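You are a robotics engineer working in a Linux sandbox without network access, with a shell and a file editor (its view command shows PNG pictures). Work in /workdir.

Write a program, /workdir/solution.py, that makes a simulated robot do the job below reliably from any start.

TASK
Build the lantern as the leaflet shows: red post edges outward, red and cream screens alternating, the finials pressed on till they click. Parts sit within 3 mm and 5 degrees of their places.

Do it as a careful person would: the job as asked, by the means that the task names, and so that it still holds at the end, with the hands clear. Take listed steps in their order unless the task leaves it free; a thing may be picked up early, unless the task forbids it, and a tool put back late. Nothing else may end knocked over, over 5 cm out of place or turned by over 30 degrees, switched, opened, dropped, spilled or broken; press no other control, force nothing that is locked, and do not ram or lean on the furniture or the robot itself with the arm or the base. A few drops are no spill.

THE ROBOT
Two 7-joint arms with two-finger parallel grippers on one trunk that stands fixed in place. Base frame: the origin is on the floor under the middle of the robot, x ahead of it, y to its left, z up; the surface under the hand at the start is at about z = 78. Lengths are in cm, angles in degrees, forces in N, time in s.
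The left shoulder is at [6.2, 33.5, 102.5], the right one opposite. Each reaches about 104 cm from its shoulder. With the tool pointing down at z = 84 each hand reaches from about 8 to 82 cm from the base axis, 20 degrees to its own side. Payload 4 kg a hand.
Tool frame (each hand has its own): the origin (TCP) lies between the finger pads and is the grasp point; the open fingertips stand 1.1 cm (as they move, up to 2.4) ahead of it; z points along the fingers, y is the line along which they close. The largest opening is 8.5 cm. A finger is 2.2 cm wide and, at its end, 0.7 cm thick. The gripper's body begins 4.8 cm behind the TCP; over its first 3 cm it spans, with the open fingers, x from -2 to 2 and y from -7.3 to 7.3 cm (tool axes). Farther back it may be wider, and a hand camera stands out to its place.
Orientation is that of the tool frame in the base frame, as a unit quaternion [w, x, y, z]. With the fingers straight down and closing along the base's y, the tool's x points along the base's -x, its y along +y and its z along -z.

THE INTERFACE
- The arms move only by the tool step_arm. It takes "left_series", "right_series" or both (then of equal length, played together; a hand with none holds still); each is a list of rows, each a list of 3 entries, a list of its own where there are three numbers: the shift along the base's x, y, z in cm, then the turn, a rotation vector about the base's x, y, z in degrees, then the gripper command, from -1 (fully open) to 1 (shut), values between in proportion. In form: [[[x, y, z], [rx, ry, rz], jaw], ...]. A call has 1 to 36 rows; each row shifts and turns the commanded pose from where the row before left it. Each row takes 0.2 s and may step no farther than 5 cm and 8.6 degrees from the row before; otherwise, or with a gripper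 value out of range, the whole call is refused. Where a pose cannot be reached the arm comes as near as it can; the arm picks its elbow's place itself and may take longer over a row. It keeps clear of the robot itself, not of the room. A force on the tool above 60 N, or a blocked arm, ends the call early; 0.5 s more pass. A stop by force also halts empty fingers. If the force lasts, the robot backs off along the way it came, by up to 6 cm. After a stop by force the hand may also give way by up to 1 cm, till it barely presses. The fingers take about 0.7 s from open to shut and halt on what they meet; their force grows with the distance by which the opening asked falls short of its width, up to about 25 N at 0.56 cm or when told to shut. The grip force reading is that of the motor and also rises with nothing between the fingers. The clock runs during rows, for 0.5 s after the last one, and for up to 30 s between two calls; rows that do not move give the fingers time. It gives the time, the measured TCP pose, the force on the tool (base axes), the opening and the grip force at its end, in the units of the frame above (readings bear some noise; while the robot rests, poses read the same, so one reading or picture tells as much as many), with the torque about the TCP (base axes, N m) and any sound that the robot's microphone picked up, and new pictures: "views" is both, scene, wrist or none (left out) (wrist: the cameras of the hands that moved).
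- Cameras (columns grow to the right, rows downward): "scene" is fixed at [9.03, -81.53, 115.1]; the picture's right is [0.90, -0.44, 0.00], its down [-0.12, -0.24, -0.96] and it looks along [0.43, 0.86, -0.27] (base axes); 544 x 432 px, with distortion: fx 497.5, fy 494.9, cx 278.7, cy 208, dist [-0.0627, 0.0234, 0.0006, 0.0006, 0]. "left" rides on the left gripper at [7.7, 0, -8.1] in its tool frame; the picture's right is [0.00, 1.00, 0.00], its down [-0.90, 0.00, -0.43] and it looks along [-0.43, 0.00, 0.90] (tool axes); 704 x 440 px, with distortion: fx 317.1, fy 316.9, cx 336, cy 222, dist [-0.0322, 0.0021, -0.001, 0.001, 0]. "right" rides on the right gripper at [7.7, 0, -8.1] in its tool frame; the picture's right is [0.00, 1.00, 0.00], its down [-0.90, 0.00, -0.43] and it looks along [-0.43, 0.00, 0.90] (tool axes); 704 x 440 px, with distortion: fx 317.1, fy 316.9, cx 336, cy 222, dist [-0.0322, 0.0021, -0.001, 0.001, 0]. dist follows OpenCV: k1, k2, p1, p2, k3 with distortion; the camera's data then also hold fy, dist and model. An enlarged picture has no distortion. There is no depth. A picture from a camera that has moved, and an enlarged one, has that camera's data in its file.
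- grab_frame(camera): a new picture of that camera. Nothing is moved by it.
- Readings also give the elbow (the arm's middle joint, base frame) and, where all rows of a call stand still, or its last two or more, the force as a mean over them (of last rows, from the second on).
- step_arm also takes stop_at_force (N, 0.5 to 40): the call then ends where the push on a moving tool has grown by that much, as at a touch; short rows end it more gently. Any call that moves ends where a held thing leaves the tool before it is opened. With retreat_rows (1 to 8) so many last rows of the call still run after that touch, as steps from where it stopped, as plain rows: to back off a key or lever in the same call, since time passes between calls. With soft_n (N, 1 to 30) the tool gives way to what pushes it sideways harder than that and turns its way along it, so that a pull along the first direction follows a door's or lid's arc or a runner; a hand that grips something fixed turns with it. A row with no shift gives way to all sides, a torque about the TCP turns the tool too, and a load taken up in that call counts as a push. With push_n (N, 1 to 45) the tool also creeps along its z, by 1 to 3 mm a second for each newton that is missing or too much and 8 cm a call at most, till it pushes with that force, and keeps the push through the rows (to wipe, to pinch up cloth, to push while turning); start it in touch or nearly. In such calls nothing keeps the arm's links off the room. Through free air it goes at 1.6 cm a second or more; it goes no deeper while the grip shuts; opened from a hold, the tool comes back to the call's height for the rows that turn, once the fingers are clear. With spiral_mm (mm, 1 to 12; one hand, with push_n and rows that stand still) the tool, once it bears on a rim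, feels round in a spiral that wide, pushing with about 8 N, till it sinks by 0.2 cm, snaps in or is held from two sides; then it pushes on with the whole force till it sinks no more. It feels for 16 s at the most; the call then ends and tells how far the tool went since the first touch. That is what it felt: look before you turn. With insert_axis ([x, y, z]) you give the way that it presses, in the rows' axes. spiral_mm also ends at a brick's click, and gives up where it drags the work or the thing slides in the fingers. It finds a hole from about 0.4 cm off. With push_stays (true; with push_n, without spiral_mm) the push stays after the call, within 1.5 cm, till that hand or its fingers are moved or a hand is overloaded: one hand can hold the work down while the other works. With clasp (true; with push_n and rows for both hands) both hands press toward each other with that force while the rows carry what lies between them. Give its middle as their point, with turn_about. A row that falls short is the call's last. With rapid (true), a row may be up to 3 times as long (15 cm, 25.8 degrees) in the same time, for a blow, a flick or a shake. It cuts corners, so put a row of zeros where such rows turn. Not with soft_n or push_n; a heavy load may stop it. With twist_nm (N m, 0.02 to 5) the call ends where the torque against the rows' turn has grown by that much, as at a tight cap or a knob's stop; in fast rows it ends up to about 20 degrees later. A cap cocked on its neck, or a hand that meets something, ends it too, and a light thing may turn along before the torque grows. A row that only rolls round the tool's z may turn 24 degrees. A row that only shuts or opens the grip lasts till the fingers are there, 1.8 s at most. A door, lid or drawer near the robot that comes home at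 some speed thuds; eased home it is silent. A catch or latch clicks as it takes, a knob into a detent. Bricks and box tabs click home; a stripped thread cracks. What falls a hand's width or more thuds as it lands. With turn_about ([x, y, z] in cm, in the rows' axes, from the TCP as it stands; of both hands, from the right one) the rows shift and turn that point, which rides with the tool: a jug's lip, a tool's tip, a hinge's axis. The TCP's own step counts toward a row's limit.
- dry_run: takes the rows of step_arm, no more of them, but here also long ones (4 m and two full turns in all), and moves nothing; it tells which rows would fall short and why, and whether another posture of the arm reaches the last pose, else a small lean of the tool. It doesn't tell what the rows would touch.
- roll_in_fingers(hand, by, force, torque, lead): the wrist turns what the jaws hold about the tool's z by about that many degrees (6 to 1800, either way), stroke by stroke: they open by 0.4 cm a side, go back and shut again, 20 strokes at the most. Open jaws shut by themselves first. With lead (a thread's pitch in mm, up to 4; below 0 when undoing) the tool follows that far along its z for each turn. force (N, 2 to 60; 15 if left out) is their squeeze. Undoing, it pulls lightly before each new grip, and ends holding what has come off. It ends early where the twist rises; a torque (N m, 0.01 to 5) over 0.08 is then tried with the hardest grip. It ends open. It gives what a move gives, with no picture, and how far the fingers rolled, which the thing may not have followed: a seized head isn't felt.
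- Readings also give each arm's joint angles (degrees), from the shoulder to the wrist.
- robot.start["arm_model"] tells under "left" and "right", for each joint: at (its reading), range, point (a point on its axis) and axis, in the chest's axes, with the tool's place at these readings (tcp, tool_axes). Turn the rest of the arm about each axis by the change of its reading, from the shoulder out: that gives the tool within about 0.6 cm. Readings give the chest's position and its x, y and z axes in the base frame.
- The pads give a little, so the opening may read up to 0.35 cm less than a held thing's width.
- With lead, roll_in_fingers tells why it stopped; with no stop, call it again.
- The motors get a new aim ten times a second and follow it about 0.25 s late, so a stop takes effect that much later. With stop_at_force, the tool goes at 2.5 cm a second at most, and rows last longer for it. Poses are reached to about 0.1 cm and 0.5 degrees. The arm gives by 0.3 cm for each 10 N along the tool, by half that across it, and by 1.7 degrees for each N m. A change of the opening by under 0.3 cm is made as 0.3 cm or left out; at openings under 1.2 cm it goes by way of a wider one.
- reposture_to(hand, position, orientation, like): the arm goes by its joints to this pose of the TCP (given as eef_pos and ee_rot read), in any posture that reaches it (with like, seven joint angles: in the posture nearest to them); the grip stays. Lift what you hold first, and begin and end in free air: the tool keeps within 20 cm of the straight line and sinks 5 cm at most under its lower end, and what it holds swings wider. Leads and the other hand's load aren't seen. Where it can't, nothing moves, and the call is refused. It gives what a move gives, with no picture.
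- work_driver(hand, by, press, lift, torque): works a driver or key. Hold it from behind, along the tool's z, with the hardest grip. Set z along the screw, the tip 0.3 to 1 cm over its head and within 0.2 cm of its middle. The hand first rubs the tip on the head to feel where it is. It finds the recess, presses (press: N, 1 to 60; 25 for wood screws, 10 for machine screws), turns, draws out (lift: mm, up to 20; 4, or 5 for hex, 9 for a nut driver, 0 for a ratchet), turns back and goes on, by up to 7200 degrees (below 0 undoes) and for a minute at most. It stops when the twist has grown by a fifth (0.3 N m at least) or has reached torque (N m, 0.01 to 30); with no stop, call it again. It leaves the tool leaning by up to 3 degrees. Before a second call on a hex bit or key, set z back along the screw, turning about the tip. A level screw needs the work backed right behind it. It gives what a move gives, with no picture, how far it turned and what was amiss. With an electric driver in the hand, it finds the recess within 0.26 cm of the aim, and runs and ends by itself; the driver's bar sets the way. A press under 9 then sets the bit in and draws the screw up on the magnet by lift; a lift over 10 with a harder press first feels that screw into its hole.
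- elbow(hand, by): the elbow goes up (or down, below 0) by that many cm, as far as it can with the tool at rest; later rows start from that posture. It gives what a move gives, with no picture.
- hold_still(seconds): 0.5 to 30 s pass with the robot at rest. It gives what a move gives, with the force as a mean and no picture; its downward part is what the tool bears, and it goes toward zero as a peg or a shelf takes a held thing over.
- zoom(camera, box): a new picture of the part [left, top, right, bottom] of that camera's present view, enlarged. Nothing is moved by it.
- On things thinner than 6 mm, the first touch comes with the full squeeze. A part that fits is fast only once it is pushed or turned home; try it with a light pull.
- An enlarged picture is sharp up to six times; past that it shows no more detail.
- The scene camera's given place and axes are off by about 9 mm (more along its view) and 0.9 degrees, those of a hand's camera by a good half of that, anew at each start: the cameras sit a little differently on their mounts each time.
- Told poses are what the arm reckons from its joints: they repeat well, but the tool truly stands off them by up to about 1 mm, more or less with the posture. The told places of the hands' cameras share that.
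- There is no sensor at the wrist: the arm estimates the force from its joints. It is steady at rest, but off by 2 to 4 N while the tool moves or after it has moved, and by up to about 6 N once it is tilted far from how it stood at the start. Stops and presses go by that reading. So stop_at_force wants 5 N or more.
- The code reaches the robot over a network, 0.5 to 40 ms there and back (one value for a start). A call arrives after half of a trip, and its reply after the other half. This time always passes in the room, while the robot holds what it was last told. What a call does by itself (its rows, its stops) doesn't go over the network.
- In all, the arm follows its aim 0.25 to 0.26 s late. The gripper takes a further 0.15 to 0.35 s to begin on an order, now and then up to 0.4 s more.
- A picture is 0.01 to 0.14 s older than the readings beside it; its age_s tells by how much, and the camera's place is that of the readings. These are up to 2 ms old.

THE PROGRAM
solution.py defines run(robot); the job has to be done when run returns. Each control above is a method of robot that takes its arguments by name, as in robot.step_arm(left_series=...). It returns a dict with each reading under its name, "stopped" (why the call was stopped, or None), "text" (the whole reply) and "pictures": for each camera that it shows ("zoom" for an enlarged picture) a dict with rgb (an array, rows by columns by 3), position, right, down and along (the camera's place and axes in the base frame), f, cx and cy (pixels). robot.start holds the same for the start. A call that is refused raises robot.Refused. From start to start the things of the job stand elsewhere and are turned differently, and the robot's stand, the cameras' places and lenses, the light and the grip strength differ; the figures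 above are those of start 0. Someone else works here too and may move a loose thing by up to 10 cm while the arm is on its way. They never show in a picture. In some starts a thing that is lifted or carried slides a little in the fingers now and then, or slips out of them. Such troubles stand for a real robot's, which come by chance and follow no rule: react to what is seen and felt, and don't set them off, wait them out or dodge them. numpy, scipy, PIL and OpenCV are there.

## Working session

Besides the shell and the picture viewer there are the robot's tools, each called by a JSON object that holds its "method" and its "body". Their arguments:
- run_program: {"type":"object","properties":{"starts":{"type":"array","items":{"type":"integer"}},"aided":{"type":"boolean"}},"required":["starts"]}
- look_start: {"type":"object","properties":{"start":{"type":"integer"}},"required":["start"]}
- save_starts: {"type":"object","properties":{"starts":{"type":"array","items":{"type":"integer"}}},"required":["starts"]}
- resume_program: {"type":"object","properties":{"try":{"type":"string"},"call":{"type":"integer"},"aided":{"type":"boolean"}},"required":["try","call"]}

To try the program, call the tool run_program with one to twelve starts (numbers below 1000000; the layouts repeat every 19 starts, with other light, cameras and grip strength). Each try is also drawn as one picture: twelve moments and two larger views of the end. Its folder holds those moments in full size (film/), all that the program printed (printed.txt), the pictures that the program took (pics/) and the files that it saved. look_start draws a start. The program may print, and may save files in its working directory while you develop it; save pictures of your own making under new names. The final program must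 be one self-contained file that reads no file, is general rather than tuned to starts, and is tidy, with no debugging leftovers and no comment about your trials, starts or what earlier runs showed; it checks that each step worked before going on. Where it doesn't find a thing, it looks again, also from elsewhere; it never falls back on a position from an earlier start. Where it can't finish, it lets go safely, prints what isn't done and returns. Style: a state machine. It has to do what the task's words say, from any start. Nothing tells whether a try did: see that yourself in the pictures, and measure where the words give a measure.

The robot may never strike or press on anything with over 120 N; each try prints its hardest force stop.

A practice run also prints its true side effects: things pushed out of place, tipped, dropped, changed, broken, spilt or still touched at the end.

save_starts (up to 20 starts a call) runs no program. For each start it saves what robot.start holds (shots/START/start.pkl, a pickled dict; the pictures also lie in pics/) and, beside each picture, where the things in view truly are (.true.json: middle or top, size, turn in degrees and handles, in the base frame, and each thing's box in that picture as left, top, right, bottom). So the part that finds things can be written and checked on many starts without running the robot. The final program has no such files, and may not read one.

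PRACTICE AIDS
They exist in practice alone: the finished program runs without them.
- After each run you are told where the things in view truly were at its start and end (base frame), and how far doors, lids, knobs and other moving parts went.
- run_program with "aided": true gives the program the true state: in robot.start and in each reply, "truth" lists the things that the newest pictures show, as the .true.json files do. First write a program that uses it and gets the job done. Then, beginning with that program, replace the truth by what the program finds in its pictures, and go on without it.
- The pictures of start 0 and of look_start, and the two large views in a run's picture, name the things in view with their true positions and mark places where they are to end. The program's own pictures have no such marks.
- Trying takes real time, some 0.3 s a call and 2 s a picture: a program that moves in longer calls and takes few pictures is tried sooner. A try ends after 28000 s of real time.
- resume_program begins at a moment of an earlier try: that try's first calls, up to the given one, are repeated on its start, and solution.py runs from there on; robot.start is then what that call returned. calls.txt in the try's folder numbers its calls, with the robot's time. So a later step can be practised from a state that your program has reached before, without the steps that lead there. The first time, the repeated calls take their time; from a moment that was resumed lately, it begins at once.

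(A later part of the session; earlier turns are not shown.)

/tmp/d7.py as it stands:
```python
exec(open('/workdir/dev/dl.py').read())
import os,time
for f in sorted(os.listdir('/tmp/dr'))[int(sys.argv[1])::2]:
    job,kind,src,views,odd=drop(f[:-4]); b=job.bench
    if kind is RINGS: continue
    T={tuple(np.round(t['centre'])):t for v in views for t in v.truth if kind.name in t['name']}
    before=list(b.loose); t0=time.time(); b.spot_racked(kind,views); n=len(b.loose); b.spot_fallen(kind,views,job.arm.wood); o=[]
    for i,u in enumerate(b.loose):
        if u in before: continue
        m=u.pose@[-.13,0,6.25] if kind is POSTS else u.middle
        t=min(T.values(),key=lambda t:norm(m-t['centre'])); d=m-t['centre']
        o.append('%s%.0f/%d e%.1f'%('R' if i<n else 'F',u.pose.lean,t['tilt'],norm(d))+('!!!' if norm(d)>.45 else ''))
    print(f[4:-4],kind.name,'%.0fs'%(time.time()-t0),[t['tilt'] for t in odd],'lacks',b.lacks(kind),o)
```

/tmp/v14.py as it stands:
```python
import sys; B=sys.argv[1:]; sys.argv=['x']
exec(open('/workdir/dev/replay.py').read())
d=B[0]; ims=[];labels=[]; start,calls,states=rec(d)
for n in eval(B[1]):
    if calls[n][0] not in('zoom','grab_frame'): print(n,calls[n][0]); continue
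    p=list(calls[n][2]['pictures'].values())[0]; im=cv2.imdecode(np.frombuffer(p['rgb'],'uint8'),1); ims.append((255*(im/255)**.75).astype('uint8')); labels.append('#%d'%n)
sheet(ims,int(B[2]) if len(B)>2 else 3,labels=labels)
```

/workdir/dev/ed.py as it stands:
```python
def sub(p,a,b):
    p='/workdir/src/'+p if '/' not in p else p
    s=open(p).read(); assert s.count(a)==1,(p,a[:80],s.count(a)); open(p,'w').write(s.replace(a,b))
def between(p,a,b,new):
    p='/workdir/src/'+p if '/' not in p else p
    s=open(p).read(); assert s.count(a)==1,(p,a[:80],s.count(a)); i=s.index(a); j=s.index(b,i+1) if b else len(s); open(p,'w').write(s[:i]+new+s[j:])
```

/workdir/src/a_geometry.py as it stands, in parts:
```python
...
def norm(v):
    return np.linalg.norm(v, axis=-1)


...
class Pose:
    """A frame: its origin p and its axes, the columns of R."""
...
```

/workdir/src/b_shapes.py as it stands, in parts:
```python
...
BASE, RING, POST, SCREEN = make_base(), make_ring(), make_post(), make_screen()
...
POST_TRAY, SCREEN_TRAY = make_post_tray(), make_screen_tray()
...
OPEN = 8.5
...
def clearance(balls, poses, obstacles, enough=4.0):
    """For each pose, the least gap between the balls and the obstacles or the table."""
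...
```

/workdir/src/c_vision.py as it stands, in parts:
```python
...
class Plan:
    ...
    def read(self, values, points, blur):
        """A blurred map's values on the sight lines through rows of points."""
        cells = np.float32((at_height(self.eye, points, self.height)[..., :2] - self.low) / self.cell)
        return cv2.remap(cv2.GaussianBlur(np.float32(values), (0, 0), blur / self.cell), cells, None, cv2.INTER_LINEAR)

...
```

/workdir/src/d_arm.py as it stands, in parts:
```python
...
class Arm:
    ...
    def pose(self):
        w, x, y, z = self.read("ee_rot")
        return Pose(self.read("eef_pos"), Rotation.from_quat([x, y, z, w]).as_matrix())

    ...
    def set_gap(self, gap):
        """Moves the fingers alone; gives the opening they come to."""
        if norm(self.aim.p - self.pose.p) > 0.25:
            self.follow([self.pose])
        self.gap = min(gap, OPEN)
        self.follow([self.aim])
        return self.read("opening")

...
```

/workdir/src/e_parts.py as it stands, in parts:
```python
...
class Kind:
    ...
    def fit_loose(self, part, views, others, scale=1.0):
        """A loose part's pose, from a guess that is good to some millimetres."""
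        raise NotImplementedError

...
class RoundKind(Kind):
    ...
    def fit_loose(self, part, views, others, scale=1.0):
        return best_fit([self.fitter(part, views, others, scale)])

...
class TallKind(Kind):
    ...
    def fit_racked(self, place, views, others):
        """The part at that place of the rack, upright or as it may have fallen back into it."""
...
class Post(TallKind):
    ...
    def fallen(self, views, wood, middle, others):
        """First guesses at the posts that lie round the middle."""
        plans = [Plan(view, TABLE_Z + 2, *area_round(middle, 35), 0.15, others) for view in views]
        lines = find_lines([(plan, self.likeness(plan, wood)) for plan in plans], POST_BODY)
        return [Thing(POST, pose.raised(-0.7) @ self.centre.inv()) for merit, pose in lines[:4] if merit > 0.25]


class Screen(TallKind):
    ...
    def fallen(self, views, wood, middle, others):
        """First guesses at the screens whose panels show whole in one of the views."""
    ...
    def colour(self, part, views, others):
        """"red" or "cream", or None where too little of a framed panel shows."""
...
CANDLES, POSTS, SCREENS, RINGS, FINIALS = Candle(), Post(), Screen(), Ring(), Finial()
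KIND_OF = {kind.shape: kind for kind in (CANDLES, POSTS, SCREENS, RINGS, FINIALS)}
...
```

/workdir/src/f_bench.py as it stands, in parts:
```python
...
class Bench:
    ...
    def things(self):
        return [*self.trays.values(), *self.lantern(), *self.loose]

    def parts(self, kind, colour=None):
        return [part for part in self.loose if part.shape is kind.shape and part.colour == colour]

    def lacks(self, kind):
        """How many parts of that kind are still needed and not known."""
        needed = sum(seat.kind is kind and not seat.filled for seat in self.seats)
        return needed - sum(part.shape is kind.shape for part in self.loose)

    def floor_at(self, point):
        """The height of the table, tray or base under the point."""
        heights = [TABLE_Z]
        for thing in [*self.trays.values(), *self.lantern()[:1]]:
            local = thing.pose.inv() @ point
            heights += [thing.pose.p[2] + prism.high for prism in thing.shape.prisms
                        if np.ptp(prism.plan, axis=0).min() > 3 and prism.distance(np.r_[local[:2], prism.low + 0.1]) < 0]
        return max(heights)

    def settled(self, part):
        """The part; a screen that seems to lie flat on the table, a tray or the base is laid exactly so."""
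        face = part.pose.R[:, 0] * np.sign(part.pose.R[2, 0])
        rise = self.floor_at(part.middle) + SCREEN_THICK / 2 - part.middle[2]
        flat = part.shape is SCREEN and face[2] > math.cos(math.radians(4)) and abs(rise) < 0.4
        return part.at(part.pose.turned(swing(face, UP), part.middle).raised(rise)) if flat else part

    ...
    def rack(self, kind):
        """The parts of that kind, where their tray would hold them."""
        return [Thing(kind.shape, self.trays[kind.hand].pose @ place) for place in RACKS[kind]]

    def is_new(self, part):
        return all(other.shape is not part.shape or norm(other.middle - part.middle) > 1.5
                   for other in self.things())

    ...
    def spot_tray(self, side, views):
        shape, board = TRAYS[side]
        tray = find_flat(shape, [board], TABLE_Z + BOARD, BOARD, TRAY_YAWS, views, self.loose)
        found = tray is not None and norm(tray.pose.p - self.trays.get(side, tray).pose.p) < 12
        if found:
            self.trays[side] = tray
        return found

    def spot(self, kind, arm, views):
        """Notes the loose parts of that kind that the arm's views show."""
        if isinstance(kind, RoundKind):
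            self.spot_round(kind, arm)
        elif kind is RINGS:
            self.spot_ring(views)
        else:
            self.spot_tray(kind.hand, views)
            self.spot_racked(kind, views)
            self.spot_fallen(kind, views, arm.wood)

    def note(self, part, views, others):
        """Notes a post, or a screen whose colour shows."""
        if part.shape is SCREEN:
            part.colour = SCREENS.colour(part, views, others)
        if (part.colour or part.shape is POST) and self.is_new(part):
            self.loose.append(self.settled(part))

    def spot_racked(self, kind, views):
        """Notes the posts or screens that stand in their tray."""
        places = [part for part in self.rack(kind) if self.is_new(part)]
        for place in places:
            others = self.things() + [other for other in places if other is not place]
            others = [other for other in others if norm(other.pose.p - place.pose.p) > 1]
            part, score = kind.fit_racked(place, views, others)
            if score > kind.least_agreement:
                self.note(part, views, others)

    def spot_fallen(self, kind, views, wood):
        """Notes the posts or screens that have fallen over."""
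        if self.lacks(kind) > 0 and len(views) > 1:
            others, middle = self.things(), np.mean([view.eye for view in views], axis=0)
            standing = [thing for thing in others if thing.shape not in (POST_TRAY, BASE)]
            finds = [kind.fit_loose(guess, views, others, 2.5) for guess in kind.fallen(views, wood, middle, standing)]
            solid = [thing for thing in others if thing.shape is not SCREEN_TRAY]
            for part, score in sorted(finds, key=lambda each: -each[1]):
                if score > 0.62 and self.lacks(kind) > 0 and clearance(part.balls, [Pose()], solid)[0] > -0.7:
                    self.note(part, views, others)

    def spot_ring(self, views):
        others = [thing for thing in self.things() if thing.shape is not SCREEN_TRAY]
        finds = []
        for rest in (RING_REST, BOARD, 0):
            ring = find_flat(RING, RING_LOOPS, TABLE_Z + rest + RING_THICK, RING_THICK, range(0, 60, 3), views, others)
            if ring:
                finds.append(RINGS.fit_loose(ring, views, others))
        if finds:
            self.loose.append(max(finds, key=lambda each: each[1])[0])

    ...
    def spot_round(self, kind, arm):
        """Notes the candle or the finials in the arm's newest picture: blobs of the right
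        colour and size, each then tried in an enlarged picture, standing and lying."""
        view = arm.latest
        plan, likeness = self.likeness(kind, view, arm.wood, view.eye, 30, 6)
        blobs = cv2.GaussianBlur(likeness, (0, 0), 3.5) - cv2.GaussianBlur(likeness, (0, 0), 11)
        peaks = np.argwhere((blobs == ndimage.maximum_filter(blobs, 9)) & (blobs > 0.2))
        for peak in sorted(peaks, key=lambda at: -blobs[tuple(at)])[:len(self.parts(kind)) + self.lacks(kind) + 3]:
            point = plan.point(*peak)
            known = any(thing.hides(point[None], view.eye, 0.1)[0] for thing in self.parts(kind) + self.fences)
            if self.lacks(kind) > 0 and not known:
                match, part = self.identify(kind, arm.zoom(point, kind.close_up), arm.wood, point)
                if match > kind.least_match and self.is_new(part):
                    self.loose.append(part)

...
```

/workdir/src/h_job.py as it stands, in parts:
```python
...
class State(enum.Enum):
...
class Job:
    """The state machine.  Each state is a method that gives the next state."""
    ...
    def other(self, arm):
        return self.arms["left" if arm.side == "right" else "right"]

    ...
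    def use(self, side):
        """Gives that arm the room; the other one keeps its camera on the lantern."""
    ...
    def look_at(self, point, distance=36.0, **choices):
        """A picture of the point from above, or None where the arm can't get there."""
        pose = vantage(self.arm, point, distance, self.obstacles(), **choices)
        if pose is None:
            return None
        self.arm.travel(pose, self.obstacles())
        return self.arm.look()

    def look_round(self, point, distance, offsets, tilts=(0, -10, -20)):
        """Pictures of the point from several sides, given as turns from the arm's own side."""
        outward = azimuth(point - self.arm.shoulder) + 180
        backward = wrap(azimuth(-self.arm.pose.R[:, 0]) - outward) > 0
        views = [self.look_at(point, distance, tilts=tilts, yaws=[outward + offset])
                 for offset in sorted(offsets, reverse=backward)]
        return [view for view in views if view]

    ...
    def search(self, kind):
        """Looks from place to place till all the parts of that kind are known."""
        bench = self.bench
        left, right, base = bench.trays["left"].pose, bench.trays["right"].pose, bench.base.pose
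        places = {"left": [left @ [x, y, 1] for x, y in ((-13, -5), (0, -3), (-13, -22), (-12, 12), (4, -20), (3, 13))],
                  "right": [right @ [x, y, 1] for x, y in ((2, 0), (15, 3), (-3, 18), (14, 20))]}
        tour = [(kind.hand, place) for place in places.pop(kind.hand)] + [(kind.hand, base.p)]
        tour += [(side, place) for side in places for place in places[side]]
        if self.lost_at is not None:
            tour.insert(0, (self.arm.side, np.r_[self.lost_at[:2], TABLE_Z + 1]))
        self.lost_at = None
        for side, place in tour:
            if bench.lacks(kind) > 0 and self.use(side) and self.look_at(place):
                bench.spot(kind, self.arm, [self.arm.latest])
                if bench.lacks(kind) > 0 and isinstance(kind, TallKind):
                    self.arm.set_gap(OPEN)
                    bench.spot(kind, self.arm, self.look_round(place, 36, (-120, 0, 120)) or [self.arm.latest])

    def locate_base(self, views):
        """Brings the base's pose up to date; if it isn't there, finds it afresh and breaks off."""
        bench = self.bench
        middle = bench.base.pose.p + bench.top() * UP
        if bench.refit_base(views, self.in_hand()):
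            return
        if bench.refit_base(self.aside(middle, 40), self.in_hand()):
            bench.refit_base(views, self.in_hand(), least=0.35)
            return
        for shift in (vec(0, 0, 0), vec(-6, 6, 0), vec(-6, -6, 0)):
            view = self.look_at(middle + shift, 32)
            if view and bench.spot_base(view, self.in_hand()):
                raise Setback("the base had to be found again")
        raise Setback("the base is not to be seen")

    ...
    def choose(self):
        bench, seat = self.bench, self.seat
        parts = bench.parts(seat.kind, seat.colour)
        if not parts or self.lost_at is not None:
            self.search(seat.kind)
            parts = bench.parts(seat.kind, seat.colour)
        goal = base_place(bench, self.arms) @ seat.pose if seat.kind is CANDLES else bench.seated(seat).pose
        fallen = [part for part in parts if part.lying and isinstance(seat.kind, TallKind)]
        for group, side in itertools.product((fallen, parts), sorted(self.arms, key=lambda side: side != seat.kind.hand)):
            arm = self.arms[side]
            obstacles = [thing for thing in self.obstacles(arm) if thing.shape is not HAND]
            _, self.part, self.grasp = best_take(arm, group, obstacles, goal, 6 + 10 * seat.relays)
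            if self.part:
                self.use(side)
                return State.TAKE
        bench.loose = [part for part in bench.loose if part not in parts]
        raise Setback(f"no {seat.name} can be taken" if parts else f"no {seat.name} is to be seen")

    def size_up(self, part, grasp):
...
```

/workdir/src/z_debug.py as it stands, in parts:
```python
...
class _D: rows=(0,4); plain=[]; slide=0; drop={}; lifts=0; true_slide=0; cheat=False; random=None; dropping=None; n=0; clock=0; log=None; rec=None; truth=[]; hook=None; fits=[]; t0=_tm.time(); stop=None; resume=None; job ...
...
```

```bash
cd /workdir; for s in 12 14 5; do n=$(grep -n "INJECT drop" runs/024_start$s/log.txt | tail -1 | cut -d: -f1); sed -n "$((n-1)),$((n+45))p" runs/024_start$s/log.txt | grep -E "grab|heard|fit_|spot_fallen" | cut -c1-150 | head -13; echo; done
```

```text
  #255 t435 step r 22  [45.29, -8.05, 109.39] F [0.7, 0.1, -0.3] o 0.0 ['heard: thud']
  #258 grab_frame
      fit_racked [] 0.99 SCREEN [ 51.04 -32.46  78.61] az-1 ln19.8 ERR[-3.36 -2.24 -0.54] tyaw-90.0 ttilt0
      fit_racked [] 0.98 SCREEN [ 55.43 -19.3   78.78] az0 ln13.2 ERR[-4.13  0.51 -0.17] tyaw-90.0 ttilt0
      spot_fallen [] []
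  #262 grab_frame
  #265 grab_frame
  #268 grab_frame
      fit_racked [] 0.33 SCREEN [ 50.98 -30.53  78.8 ] az-0 ln0.2 ERR[-5.44 -0.23 -0.  ] tyaw-90.0 ttilt0
      fit_racked [] 0.68 SCREEN [ 55.79 -24.1   78.27] az-0 ln2.8 ERR[ 3.03 -4.12 -0.53] tyaw-90.0 ttilt7
      fit_loose [] 0.64 SCREEN [ 60.93 -19.98  80.97] az0 ln5.2 ERR[-0.48  0.07  2.15] tyaw-90.0 ttilt0
      fit_loose [] 0.62 SCREEN [ 52.93 -20.1   81.32] az180 ln6.3 ERR[-0.22  0.03  2.48] tyaw-90.0 ttilt7
      fit_loose [] 0.42 SCREEN [ 57.35 -36.08  82.81] az99 ln64.1 ERR[ 0.1  -0.54  0.69] tyaw-90.0 ttilt0

  #325 t589 step r 20  [43.3, 2.68, 109.35] F [-0.6, 0.6, 0.3] o 0.0 ['heard: thud']
  #328 grab_frame
      fit_racked [] 0.00 SCREEN [ 50.71 -32.33  78.8 ] az-1 ln0.0 ERR[-5.59  0.17  0.  ] tyaw-91.0 ttilt0
      fit_racked [] 0.91 SCREEN [ 55.53 -22.66  78.78] az-1 ln11.1 ERR[-3.64  0.1  -0.13] tyaw-91.0 ttilt7
      spot_fallen [] []
  #332 grab_frame
  #335 grab_frame
  #338 grab_frame
      fit_racked [] 0.54 SCREEN [ 51.69 -32.38  78.8 ] az-1 ln1.0 ERR[-4.51  0.12 -0.  ] tyaw-91.0 ttilt0
      fit_racked [] 0.45 SCREEN [ 56.35 -21.86  78.8 ] az-1 ln1.5 ERR[-4.11  0.84 -0.  ] tyaw-91.0 ttilt7
      fit_loose [] 0.60 SCREEN [ 59.05 -22.57  80.69] az-1 ln5.2 ERR[-0.73  0.25  1.86] tyaw-91.0 ttilt7
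      fit_loose [] 0.80 SCREEN [ 51.88 -21.98  79.43] az-1 ln0.2 ERR[-0.01  0.03  0.63] tyaw-91.0 ttilt0
      fit_loose [] 0.38 SCREEN [ 57.32 -34.64  77.47] az0 ln10.2 ERR[ 0.48 -1.25 -1.42] tyaw-91.0 ttilt0

  #279 grab_frame
      fit_racked [] 0.00 SCREEN [ 51.58 -32.3   78.8 ] az5 ln0.0 ERR[-5.52 -0.5   0.  ] tyaw-85.0 ttilt0
      fit_racked [] 0.98 SCREEN [ 55.41 -20.5   77.95] az5 ln11.8 ERR[-3.38  0.21 -0.97] tyaw-85.0 ttilt7
      spot_fallen [] []
  #283 grab_frame
  #286 grab_frame
  #289 grab_frame
      fit_racked [] 0.66 SCREEN [ 51.74 -31.52  78.99] az5 ln3.6 ERR[-4.99  0.32  0.17] tyaw-85.0 ttilt0
      fit_racked [] 0.66 SCREEN [ 55.97 -25.47  77.6 ] az5 ln3.4 ERR[ 3.92 -3.72 -1.21] tyaw-85.0 ttilt0
      fit_loose [] 0.72 SCREEN [ 59.54 -21.03  78.29] az3 ln7.0 ERR[ 0.26 -0.24 -0.55] tyaw-85.0 ttilt7
      fit_loose [] 0.45 SCREEN [ 57.78 -33.19  78.06] az5 ln3.8 ERR[ 0.47 -1.06 -0.76] tyaw-85.0 ttilt0
      fit_loose [] 0.58 SCREEN [ 52.13 -21.84  79.65] az-169 ln1.6 ERR[0.3  0.05 0.85] tyaw-85.0 ttilt0
      spot_fallen [] []
```

```bash
cd /workdir; rm -f /tmp/a.png /tmp/b.png; python3 /tmp/v14.py 024_start12 "[262,265,268]"; mv /tmp/a.png /tmp/b1.png; python3 /tmp/v14.py 024_start14 "[332,335,338]"; mv /tmp/a.png /tmp/b2.png;  python3 /tmp/v14.py 024_start3 "[362,365,368]"; python3 -c "
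import cv2,numpy as np
a=[cv2.imread(p) for p in ('/tmp/b1.png','/tmp/b2.png','/tmp/a.png')]; cv2.imwrite('/tmp/a.png',cv2.resize(np.vstack(a),None,fx=.9,fy=.9,interpolation=cv2.INTER_AREA))"
```

```text
(no output)
```

View /tmp/a.png

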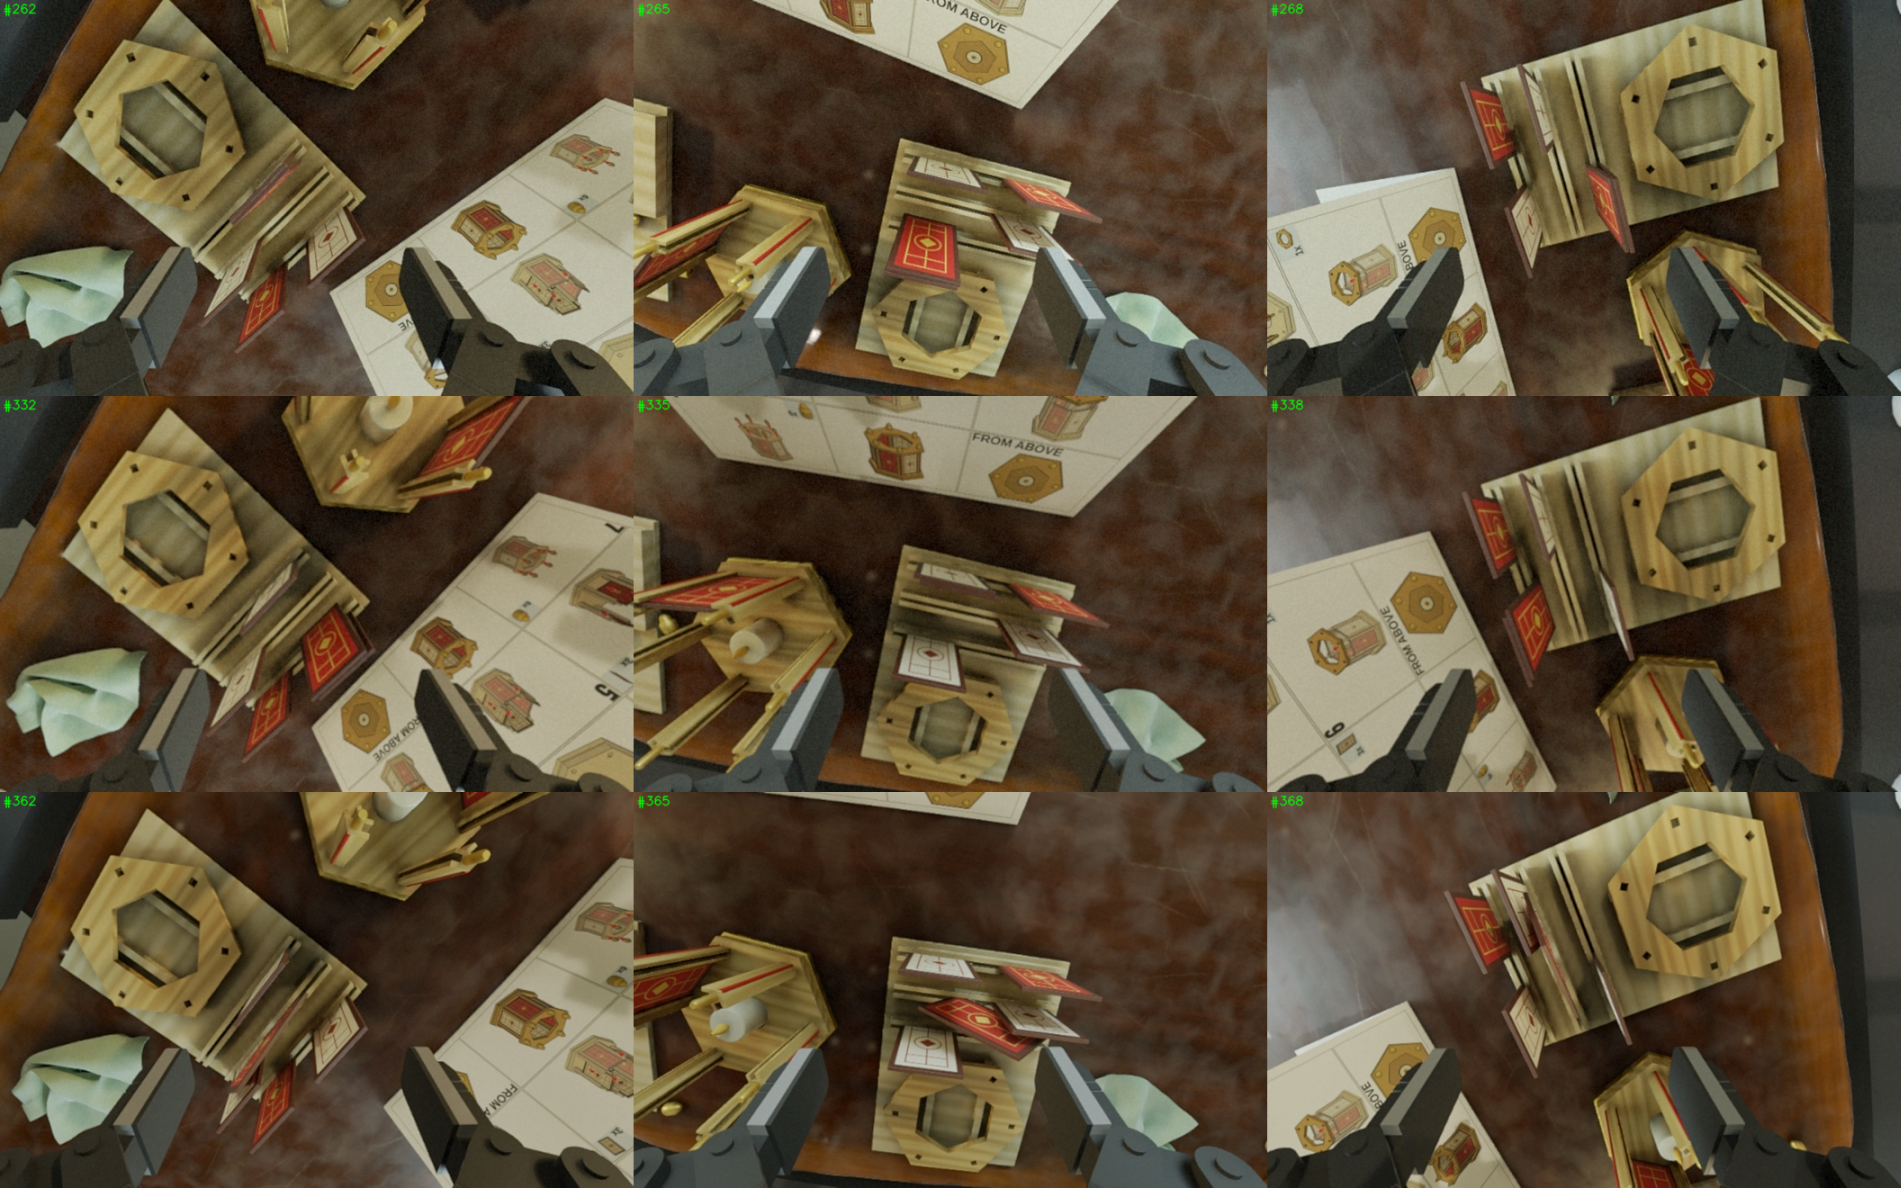

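```bash
cd /workdir; cat > /tmp/e1.py <<'EOF'
exec(open('/workdir/dev/ed.py').read())
between('f_bench.py','    def lacks(self, kind):','    def floor_at','''    def wanted(self, kind, colour):
        """How many such parts are still needed and not known."""
        needed = sum(seat.kind is kind and seat.colour == colour and not seat.filled for seat in self.seats)
        return max(needed - len(self.parts(kind, colour)), 0)

    def lacks(self, kind):
        return sum(self.wanted(kind, colour) for colour in (None, "red", "cream"))

''')
between('f_bench.py','    def note(self, part, views, others):','    def spot_ring(self','''    def note(self, part, views, others):
        """Notes a post or a screen, if one like it is missing and it has room where it seems to be."""
        kind = KIND_OF[part.shape]
        part.colour = kind.colour(part, views, others) if kind is SCREENS else None
        if self.wanted(kind, part.colour) and self.is_new(part):
            self.loose.append(self.settled(part))

    def spot_racked(self, kind, views):
        """Notes the posts or screens that stand in their tray."""
        places, finds = [part for part in self.rack(kind) if self.is_new(part)], []
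        for place in places:
            others = self.things() + [other for other in places if other is not place]
            others = [other for other in others if norm(other.pose.p - place.pose.p) > 1]
            part, score = kind.fit_racked(place, views, others)
            if score > kind.least_agreement and part.pose.p[2] > place.pose.p[2] - 0.3:
                finds.append((score, part, others))
        for _, part, others in sorted(finds, key=lambda each: -each[0]):
            self.note(part, views, others)

    def spot_fallen(self, kind, views, wood):
        """Notes the posts or screens that have fallen over."""
        if self.lacks(kind):
            others, middle = self.things(), np.mean([view.eye for view in views], axis=0)
            standing = [thing for thing in others if thing.shape not in (POST_TRAY, BASE)]
            finds = [kind.fit_loose(guess, views, others, 2.5) for guess in kind.fallen(views, wood, middle, standing)]
            solid = [thing for thing in others if thing.shape is not SCREEN_TRAY]
            for part, score in sorted(finds, key=lambda each: -each[1]):
                if score > 0.62 and clearance(part.balls, [Pose()], solid)[0] > -0.7:
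                    self.note(part, views, others)

''')
sub('f_bench.py','"""Notes a post or a screen, if one like it is missing and it has room where it seems to be."""','"""Notes a post or a screen, if one like it is missing."""')
sub('f_bench.py','''        else:
            self.spot_tray(kind.hand, views)''','''        elif len(views) > 1:
            self.spot_tray(kind.hand, views)''')
sub('f_bench.py','if self.lacks(kind) > 0 and not known','if self.lacks(kind) and not known')
between('h_job.py','''            if bench.lacks(kind) > 0 and self.use(side) and self.look_at(place):''','    def locate_base','''            if bench.lacks(kind) and self.use(side) and self.look_at(place):
                self.arm.set_gap(OPEN) if self.arm.gap < OPEN and isinstance(kind, TallKind) else None

''')
between('h_job.py','''        for side, place in tour:''','    def locate_base','''        for side, place in tour:
            if not bench.lacks(kind):
                break
            arm = self.use(side)
            if isinstance(kind, TallKind):
                arm.set_gap(OPEN)
                bench.spot(kind, arm, self.look_round(place, 36, (-120, 0, 120)))
            elif self.look_at(place):
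                bench.spot(kind, arm, [arm.latest])

''')
sub('h_job.py','''        bench.loose = [part for part in bench.loose if part not in parts]
''','''        bench.loose = [part for part in bench.loose if part not in parts]
        seat.failures += 2
''')
EOF
python3 /tmp/e1.py; grep -n "lacks" src/*.py | cut -c1-140
cat > dev/add_flat.py <<'EOF'
def _next(self):
    b=self.bench
    if _D.lifts==0: _D.drop={'screen':[1]}; _D.rows=(9,17)
    _D.lifts+=1
    if _D.lifts>4: return State.FINISH
    self.seat=b.steps[2][int(b.base.pose.p[0]*100)%3]
    return State.CHOOSE
Job.next=_next
_D.stop=lambda j,st: st is State.INSERT
EOF
python3 dev/build.py add=dev/add_flat.py; (OMP_NUM_THREADS=1 python3 /tmp/d7.py 0 > /tmp/o0 2>&1 & OMP_NUM_THREADS=1 python3 /tmp/d7.py 1 > /tmp/o1 2>&1; wait); cat /tmp/o0 /tmp/o1 | sort -k2,2 -k1,1 | grep -E "lacks [1-9]|!!!|Error"
```

```text
src/f_bench.py:67:    def lacks(self, kind):
src/f_bench.py:123:        if self.lacks(kind) > 3:
src/f_bench.py:166:        if self.lacks(kind):
src/f_bench.py:201:        for peak in sorted(peaks, key=lambda at: -blobs[tuple(at)])[:len(self.parts(kind)) + self.lacks(kind) + 3]:
src/f_bench.py:204:            if self.lacks(kind) and not known:
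src/h_job.py:137:            if not bench.lacks(kind):
2911 lines
start12_97 post 9s [95, 108] lacks 1 ['R0/0 e0.2', 'F95/95 e0.2']
start14_58 post 14s [0] lacks 1 []
start14_77 post 15s [0] lacks 1 ['R0/0 e0.1']
start14_97 post 14s [0, 11] lacks 1 ['R11/11 e0.1', 'R0/0 e0.1']
start16_58 post 14s [0] lacks 1 []
start16_77 post 13s [0, 90] lacks 2 []
start16_97 post 16s [0, 90] lacks 0 ['R0/0 e0.1', 'R0/0 e2.2!!!', 'F4/0 e0.5!!!']
start18_94 post 16s [90, 90] lacks 1 ['R0/0 e0.1', 'F91/90 e0.1']
start9_56 post 15s [7, 90, 11, 10] lacks 1 []
start9_76 post 14s [7, 90, 11, 10] lacks 1 ['R0/0 e0.2']
start16_137 screen 4s [95] lacks 1 ['R2/2 e0.0']
start16_156 screen 6s [95, 100] lacks 1 ['R2/2 e0.1', 'F80/100 e0.1']
start18_154 screen 6s [90, 90] lacks 1 ['R1/0 e0.2', 'F90/90 e0.1']
start1_136 screen 1s [] lacks 1 ['R0/0 e0.2']
start4_118 screen 2s [] lacks 1 []
start5_138 screen 5s [75, 3] lacks 0 ['R2/3 e0.0', 'F80/75 e0.7!!!']
start9_117 screen 1s [12] lacks 0 ['R12/12 e0.7!!!']
```

{"method": "run_program", "body": {"starts": [2,5,7,12,14,18], "aided": true}}

```text
start 2: the program ran to its end; ended at 184 s after 117 calls; force stops 0; side effects: none; picture: runs/025_start2/film.png
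truly, at the start (base frame, cm): lantern base middle [41.6, -2.2, 79.3], turned 87.0 degrees; battery candle middle [42.4, 17.0, 82.8], turned -156.0 degrees; top ring middle [39.3, -26.0, 80.5], turned -91.0 degrees; lantern post middle [48.0, 32.2, 86.7], turned -90.0 degrees; lantern screen middle [51.7, -31.5, 84.7], turned -91.0 degrees; lantern post middle [48.0, 25.2, 86.7], turned -90.0 degrees; lantern screen middle [52.0, -21.1, 84.7], turned -91.0 degrees; lantern post middle [48.0, 18.2, 86.7], turned -90.0 degrees; lantern screen middle [56.5, -21.2, 84.7], turned -91.0 degrees; lantern post middle [55.0, 32.2, 86.7], turned -90.0 degrees; lantern screen middle [56.2, -31.6, 84.7], turned -91.0 degrees; lantern post middle [55.0, 25.2, 86.7], turned -90.0 degrees; lantern screen middle [60.7, -31.7, 84.7], turned -91.0 degrees; lantern post middle [55.0, 18.2, 86.7], turned -90.0 degrees; lantern screen middle [61.0, -21.3, 84.7], turned -91.0 degrees; brass finial middle [34.0, 33.5, 80.0], turned -90.0 degrees
truly, at the end (base frame, cm): lantern base middle [41.6, -2.2, 79.3], turned 87.0 degrees; battery candle middle [42.4, 17.0, 82.8], turned -156.0 degrees; top ring middle [39.3, -26.0, 80.5], turned -92.0 degrees; lantern post middle [48.0, 32.2, 86.7], turned -90.0 degrees; lantern screen middle [33.4, -8.4, 80.5], turned -2.0 degrees; lantern post middle [48.0, 25.2, 86.7], turned -90.0 degrees; lantern screen middle [51.9, -21.1, 84.7], turned -92.0 degrees; lantern post middle [48.0, 18.2, 86.7], turned -90.0 degrees; lantern screen middle [56.4, -21.2, 84.7], turned -92.0 degrees; lantern post middle [55.0, 32.2, 86.7], turned -90.0 degrees; lantern screen middle [56.2, -31.6, 84.7], turned -92.0 degrees; lantern post middle [55.0, 25.2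, 86.7], turned -90.0 degrees; lantern screen middle [60.6, -31.7, 84.7], turned -92.0 degrees; lantern post middle [55.0, 18.2, 86.7], turned -90.0 degrees; lantern screen middle [60.9, -21.3, 84.7], turned -92.0 degrees; brass finial middle [34.0, 33.5, 80.0], turned -90.0 degrees
carry: the part slipped out of the fingers
handover: the right hand was stopped on its way
handover: the screen does not show in the fingers
handover: the screen does not show in the fingers
handover: the screen does not show in the fingers
handover: the screen does not show in the fingers
handover: the screen does not show in the fingers
not done: candle not in place, post not in place, post not in place, post not in place, post not in place, post not in place, post not in place, red screen not in place, red screen not in place, red screen not in place, cream screen not in place, cream screen not in place, cream screen not in place, ring not in place, finial not in place, finial not in place, finial not in place, finial not in place, finial not in place, finial not in place

start 5: the program ran to its end; ended at 338 s after 201 calls; force stops 0; side effects: lan screen2 is still touched; picture: runs/025_start5/film.png
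truly, at the start (base frame, cm): lantern base middle [44.8, -2.2, 79.3], turned -83.0 degrees; battery candle middle [35.7, 17.4, 82.8], turned 38.0 degrees; top ring middle [39.7, -28.1, 80.5], turned -85.0 degrees; lantern post middle [48.0, 32.1, 86.7], turned -90.0 degrees; lantern screen middle [52.6, -32.2, 84.7], turned -85.0 degrees; lantern post middle [48.0, 25.1, 86.7], turned -90.0 degrees; lantern screen middle [51.7, -21.8, 84.7], turned -85.0 degrees; lantern post middle [48.0, 18.1, 86.7], turned -90.0 degrees; lantern screen middle [56.2, -21.4, 84.7], turned -85.0 degrees; lantern post middle [55.0, 32.1, 86.7], turned -90.0 degrees; lantern screen middle [57.1, -31.8, 84.7], turned -85.0 degrees; lantern post middle [55.0, 25.1, 86.7], turned -90.0 degrees; lantern screen middle [61.6, -31.4, 84.7], turned -85.0 degrees; lantern post middle [55.0, 18.1, 86.7], turned -90.0 degrees; lantern screen middle [60.6, -21.0, 84.7], turned -85.0 degrees; brass finial middle [43.3, 35.4, 79.7], turned -49.0 degrees
truly, at the end (base frame, cm): lantern base middle [44.8, -2.2, 79.3], turned -83.0 degrees; battery candle middle [35.7, 17.4, 82.8], turned 38.0 degrees; top ring middle [39.7, -28.1, 80.5], turned -85.0 degrees; lantern post middle [48.0, 32.1, 86.7], turned -90.0 degrees; lantern screen middle [52.6, -32.2, 84.7], turned -85.0 degrees; lantern post middle [48.0, 25.1, 86.7], turned -90.0 degrees; lantern screen middle [51.7, -21.8, 84.7], turned -85.0 degrees; lantern post middle [48.0, 18.1, 86.7], turned -90.0 degrees; lantern screen middle [51.8, -2.3, 106.1], turned -83.0 degrees; lantern post middle [55.0, 32.1, 86.7], turned -90.0 degrees; lantern screen middle [57.1, -31.8, 84.7], turned -85.0 degrees; lantern post middle [55.0, 25.1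, 86.7], turned -90.0 degrees; lantern screen middle [54.3, -19.5, 82.3], turned -168.0 degrees; lantern post middle [55.0, 18.1, 86.7], turned -90.0 degrees; lantern screen middle [60.6, -21.0, 84.7], turned -85.0 degrees; brass finial middle [43.3, 35.4, 79.7], turned -49.0 degrees
carry: the part slipped out of the fingers
not done: candle not in place, post not in place, post not in place, post not in place, post not in place, post not in place, post not in place, red screen not in place, red screen not in place, red screen not in place, cream screen not in place, cream screen not in place, cream screen not in place, ring not in place, finial not in place, finial not in place, finial not in place, finial not in place, finial not in place, finial not in place

start 7: the program ran to its end; ended at 347 s after 198 calls; force stops 0; side effects: lan screen2 is still touched; picture: runs/025_start7/film.png
truly, at the start (base frame, cm): lantern base middle [50.8, -0.3, 79.3], turned 13.0 degrees; battery candle middle [34.6, 10.4, 82.0], turned 37.0 degrees; top ring middle [39.6, -28.1, 80.5], turned -95.0 degrees; lantern post middle [50.6, 33.3, 86.7], turned -92.0 degrees; lantern screen middle [51.7, -34.2, 84.7], turned -95.0 degrees; lantern post middle [50.3, 26.3, 86.7], turned -92.0 degrees; lantern screen middle [52.5, -23.9, 84.7], turned -95.0 degrees; lantern post middle [50.0, 19.3, 86.7], turned -92.0 degrees; lantern screen middle [57.0, -24.2, 84.7], turned -95.0 degrees; lantern post middle [57.6, 33.0, 86.7], turned -92.0 degrees; lantern screen middle [56.2, -34.6, 84.7], turned -95.0 degrees; lantern post middle [57.3, 26.0, 86.7], turned -92.0 degrees; lantern screen middle [60.6, -34.9, 84.7], turned -95.0 degrees; lantern post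 middle [57.0, 19.0, 86.7], turned -92.0 degrees; lantern screen middle [61.5, -24.6, 84.7], turned -95.0 degrees; brass finial middle [46.1, 31.9, 79.7], turned 11.0 degrees
truly, at the end (base frame, cm): lantern base middle [50.8, -0.3, 79.3], turned 13.0 degrees; battery candle middle [34.6, 10.4, 82.0], turned 37.0 degrees; top ring middle [39.6, -28.1, 80.5], turned -95.0 degrees; lantern post middle [50.6, 33.3, 86.7], turned -92.0 degrees; lantern screen middle [51.7, -34.2, 84.7], turned -95.0 degrees; lantern post middle [50.3, 26.3, 86.7], turned -92.0 degrees; lantern screen middle [52.5, -23.9, 84.7], turned -95.0 degrees; lantern post middle [50.0, 19.3, 86.7], turned -92.0 degrees; lantern screen middle [56.9, 3.8, 106.1], turned -47.0 degrees; lantern post middle [57.6, 33.0, 86.7], turned -92.0 degrees; lantern screen middle [55.9, -34.6, 84.7], turned -95.0 degrees; lantern post middle [57.3, 26.0, 86.7], turned -92.0 degrees; lantern screen middle [58.6, -26.8, 82.1], turned -5.0 degrees; lantern post middle [57.0, 19.0, 86.7], turned -92.0 degrees; lantern screen middle [61.5, -24.6, 84.7], turned -95.0 degrees; brass finial middle [46.1, 31.9, 79.7], turned 11.0 degrees
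carry: the part slipped out of the fingers
not done: candle not in place, post not in place, post not in place, post not in place, post not in place, post not in place, post not in place, red screen not in place, red screen not in place, red screen not in place, cream screen not in place, cream screen not in place, cream screen not in place, ring not in place, finial not in place, finial not in place, finial not in place, finial not in place, finial not in place, finial not in place

start 12: the program ran to its end; ended at 174 s after 94 calls; force stops 0; side effects: lan screen2 is still touched; picture: runs/025_start12/film.png
truly, at the start (base frame, cm): lantern base middle [43.0, -1.4, 79.3], turned -91.0 degrees; battery candle middle [32.0, 22.4, 82.8], turned -45.0 degrees; top ring middle [39.4, -25.2, 80.5], turned -90.0 degrees; lantern post middle [48.0, 32.1, 86.7], turned -90.0 degrees; lantern screen middle [51.9, -30.4, 84.7], turned -90.0 degrees; lantern post middle [48.0, 25.1, 86.7], turned -90.0 degrees; lantern screen middle [51.8, -20.0, 84.7], turned -90.0 degrees; lantern post middle [48.0, 18.1, 86.7], turned -90.0 degrees; lantern screen middle [56.3, -19.9, 84.7], turned -90.0 degrees; lantern post middle [55.0, 32.1, 86.7], turned -90.0 degrees; lantern screen middle [56.4, -30.3, 84.7], turned -90.0 degrees; lantern post middle [55.0, 25.1, 86.7], turned -90.0 degrees; lantern screen middle [60.9, -30.3, 84.7], turned -90.0 degrees; lantern post middle [55.0, 18.1, 86.7], turned -90.0 degrees; lantern screen middle [60.8, -19.9, 84.7], turned -90.0 degrees; brass finial middle [34.5, 32.3, 79.7], turned 169.0 degrees
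truly, at the end (base frame, cm): lantern base middle [43.0, -1.4, 79.3], turned -91.0 degrees; battery candle middle [32.0, 22.4, 82.8], turned -45.0 degrees; top ring middle [39.4, -25.2, 80.5], turned -90.0 degrees; lantern post middle [48.0, 32.1, 86.7], turned -90.0 degrees; lantern screen middle [51.9, -30.4, 84.7], turned -90.0 degrees; lantern post middle [48.0, 25.1, 86.7], turned -90.0 degrees; lantern screen middle [51.6, -20.2, 84.7], turned -90.0 degrees; lantern post middle [48.0, 18.1, 86.7], turned -90.0 degrees; lantern screen middle [45.4, -7.9, 106.1], turned -150.0 degrees; lantern post middle [55.0, 32.1, 86.7], turned -90.0 degrees; lantern screen middle [56.4, -30.3, 84.7], turned -90.0 degrees; lantern post middle [55.0, 25.1, 86.7], turned -90.0 degrees; lantern screen middle [60.8, 4.1, 78.2], turned 39.0 degrees; lantern post middle [55.0, 18.1, 86.7], turned -90.0 degrees; lantern screen middle [60.9, -19.9, 84.7], turned -90.0 degrees; brass finial middle [34.5, 32.3, 79.7], turned 169.0 degrees
carry: the part slipped out of the fingers
not done: candle not in place, post not in place, post not in place, post not in place, post not in place, post not in place, post not in place, red screen not in place, red screen not in place, red screen not in place, cream screen not in place, cream screen not in place, cream screen not in place, ring not in place, finial not in place, finial not in place, finial not in place, finial not in place, finial not in place, finial not in place

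start 14: the program ran to its end; ended at 116 s after 64 calls; force stops 0; side effects: lan screen4 is still touched; picture: runs/025_start14/film.png
truly, at the start (base frame, cm): lantern base middle [48.5, -2.0, 79.3], turned -82.0 degrees; battery candle middle [34.1, 14.8, 82.8], turned -128.0 degrees; top ring middle [39.4, -27.0, 80.5], turned -91.0 degrees; lantern post middle [48.0, 32.1, 86.7], turned -90.0 degrees; lantern screen middle [51.8, -32.4, 84.7], turned -91.0 degrees; lantern post middle [48.0, 25.1, 86.7], turned -90.0 degrees; lantern screen middle [52.0, -22.0, 84.7], turned -91.0 degrees; lantern post middle [48.0, 18.1, 86.7], turned -90.0 degrees; lantern screen middle [56.5, -22.1, 84.7], turned -91.0 degrees; lantern post middle [55.0, 32.1, 86.7], turned -90.0 degrees; lantern screen middle [56.3, -32.5, 84.7], turned -91.0 degrees; lantern post middle [55.0, 25.1, 86.7], turned -90.0 degrees; lantern screen middle [60.8, -32.6, 84.7], turned -91.0 degrees; lantern post middle [55.0, 18.1, 86.7], turned -90.0 degrees; lantern screen middle [61.0, -22.2, 84.7], turned -91.0 degrees; brass finial middle [34.0, 33.5, 80.0], turned -90.0 degrees
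truly, at the end (base frame, cm): lantern base middle [48.5, -2.0, 79.3], turned -82.0 degrees; battery candle middle [34.1, 14.8, 82.8], turned -128.0 degrees; top ring middle [39.4, -27.0, 80.5], turned -91.0 degrees; lantern post middle [48.0, 32.1, 86.7], turned -90.0 degrees; lantern screen middle [51.8, -32.4, 84.7], turned -91.0 degrees; lantern post middle [48.0, 25.1, 86.7], turned -90.0 degrees; lantern screen middle [52.0, -22.0, 84.7], turned -91.0 degrees; lantern post middle [48.0, 18.1, 86.7], turned -90.0 degrees; lantern screen middle [56.5, -22.1, 84.7], turned -91.0 degrees; lantern post middle [55.0, 32.1, 86.7], turned -90.0 degrees; lantern screen middle [56.3, -32.5, 84.7], turned -91.0 degrees; lantern post middle [55.0, 25.1, 86.7], turned -90.0 degrees; lantern screen middle [43.3, 2.8, 106.1], turned -142.0 degrees; lantern post middle [55.0, 18.1, 86.7], turned -90.0 degrees; lantern screen middle [60.9, -22.2, 84.7], turned -91.0 degrees; brass finial middle [34.0, 33.5, 80.0], turned -90.0 degrees
not done: candle not in place, post not in place, post not in place, post not in place, post not in place, post not in place, post not in place, red screen not in place, red screen not in place, red screen not in place, cream screen not in place, cream screen not in place, cream screen not in place, ring not in place, finial not in place, finial not in place, finial not in place, finial not in place, finial not in place, finial not in place

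start 18: the program ran to its end; ended at 160 s after 100 calls; force stops 0; side effects: lan screen4 is still touched; picture: runs/025_start18/film.png
truly, at the start (base frame, cm): lantern base middle [39.5, -1.2, 79.3], turned 108.0 degrees; battery candle middle [38.0, 18.1, 82.8], turned -79.0 degrees; top ring middle [38.9, -28.1, 80.5], turned -87.0 degrees; lantern post middle [48.1, 31.6, 86.7], turned -89.0 degrees; lantern screen middle [51.6, -32.7, 84.7], turned -87.0 degrees; lantern post middle [48.2, 24.6, 86.7], turned -89.0 degrees; lantern screen middle [51.1, -22.3, 84.7], turned -87.0 degrees; lantern post middle [48.3, 17.6, 86.7], turned -89.0 degrees; lantern screen middle [55.6, -22.1, 84.7], turned -87.0 degrees; lantern post middle [55.1, 31.7, 86.7], turned -89.0 degrees; lantern screen middle [56.1, -32.5, 84.7], turned -87.0 degrees; lantern post middle [55.2, 24.7, 86.7], turned -89.0 degrees; lantern screen middle [60.6, -32.2, 84.7], turned -87.0 degrees; lantern post middle [55.3, 17.7, 86.7], turned -89.0 degrees; lantern screen middle [60.1, -21.8, 84.7], turned -87.0 degrees; brass finial middle [32.5, 27.4, 79.7], turned -44.0 degrees
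truly, at the end (base frame, cm): lantern base middle [39.5, -1.2, 79.3], turned 108.0 degrees; battery candle middle [38.0, 18.1, 82.8], turned -79.0 degrees; top ring middle [38.9, -28.1, 80.5], turned -87.0 degrees; lantern post middle [48.1, 31.6, 86.7], turned -89.0 degrees; lantern screen middle [51.6, -32.7, 84.7], turned -87.0 degrees; lantern post middle [48.2, 24.6, 86.7], turned -89.0 degrees; lantern screen middle [51.1, -22.3, 84.7], turned -87.0 degrees; lantern post middle [48.3, 17.6, 86.7], turned -89.0 degrees; lantern screen middle [55.6, -22.1, 84.7], turned -87.0 degrees; lantern post middle [55.1, 31.7, 86.7], turned -89.0 degrees; lantern screen middle [56.1, -32.5, 84.7], turned -87.0 degrees; lantern post middle [55.2, 24.7, 86.7], turned -89.0 degrees; lantern screen middle [33.6, 2.8, 106.5], turned 48.0 degrees; lantern post middle [55.3, 17.7, 86.7], turned -89.0 degrees; lantern screen middle [60.1, -21.8, 84.7], turned -87.0 degrees; brass finial middle [32.5, 27.4, 79.7], turned -44.0 degrees
carry: the part slipped out of the fingers
not done: candle not in place, post not in place, post not in place, post not in place, post not in place, post not in place, post not in place, red screen not in place, red screen not in place, red screen not in place, cream screen not in place, cream screen not in place, cream screen not in place, ring not in place, finial not in place, finial not in place, finial not in place, finial not in place, finial not in place, finial not in place
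```

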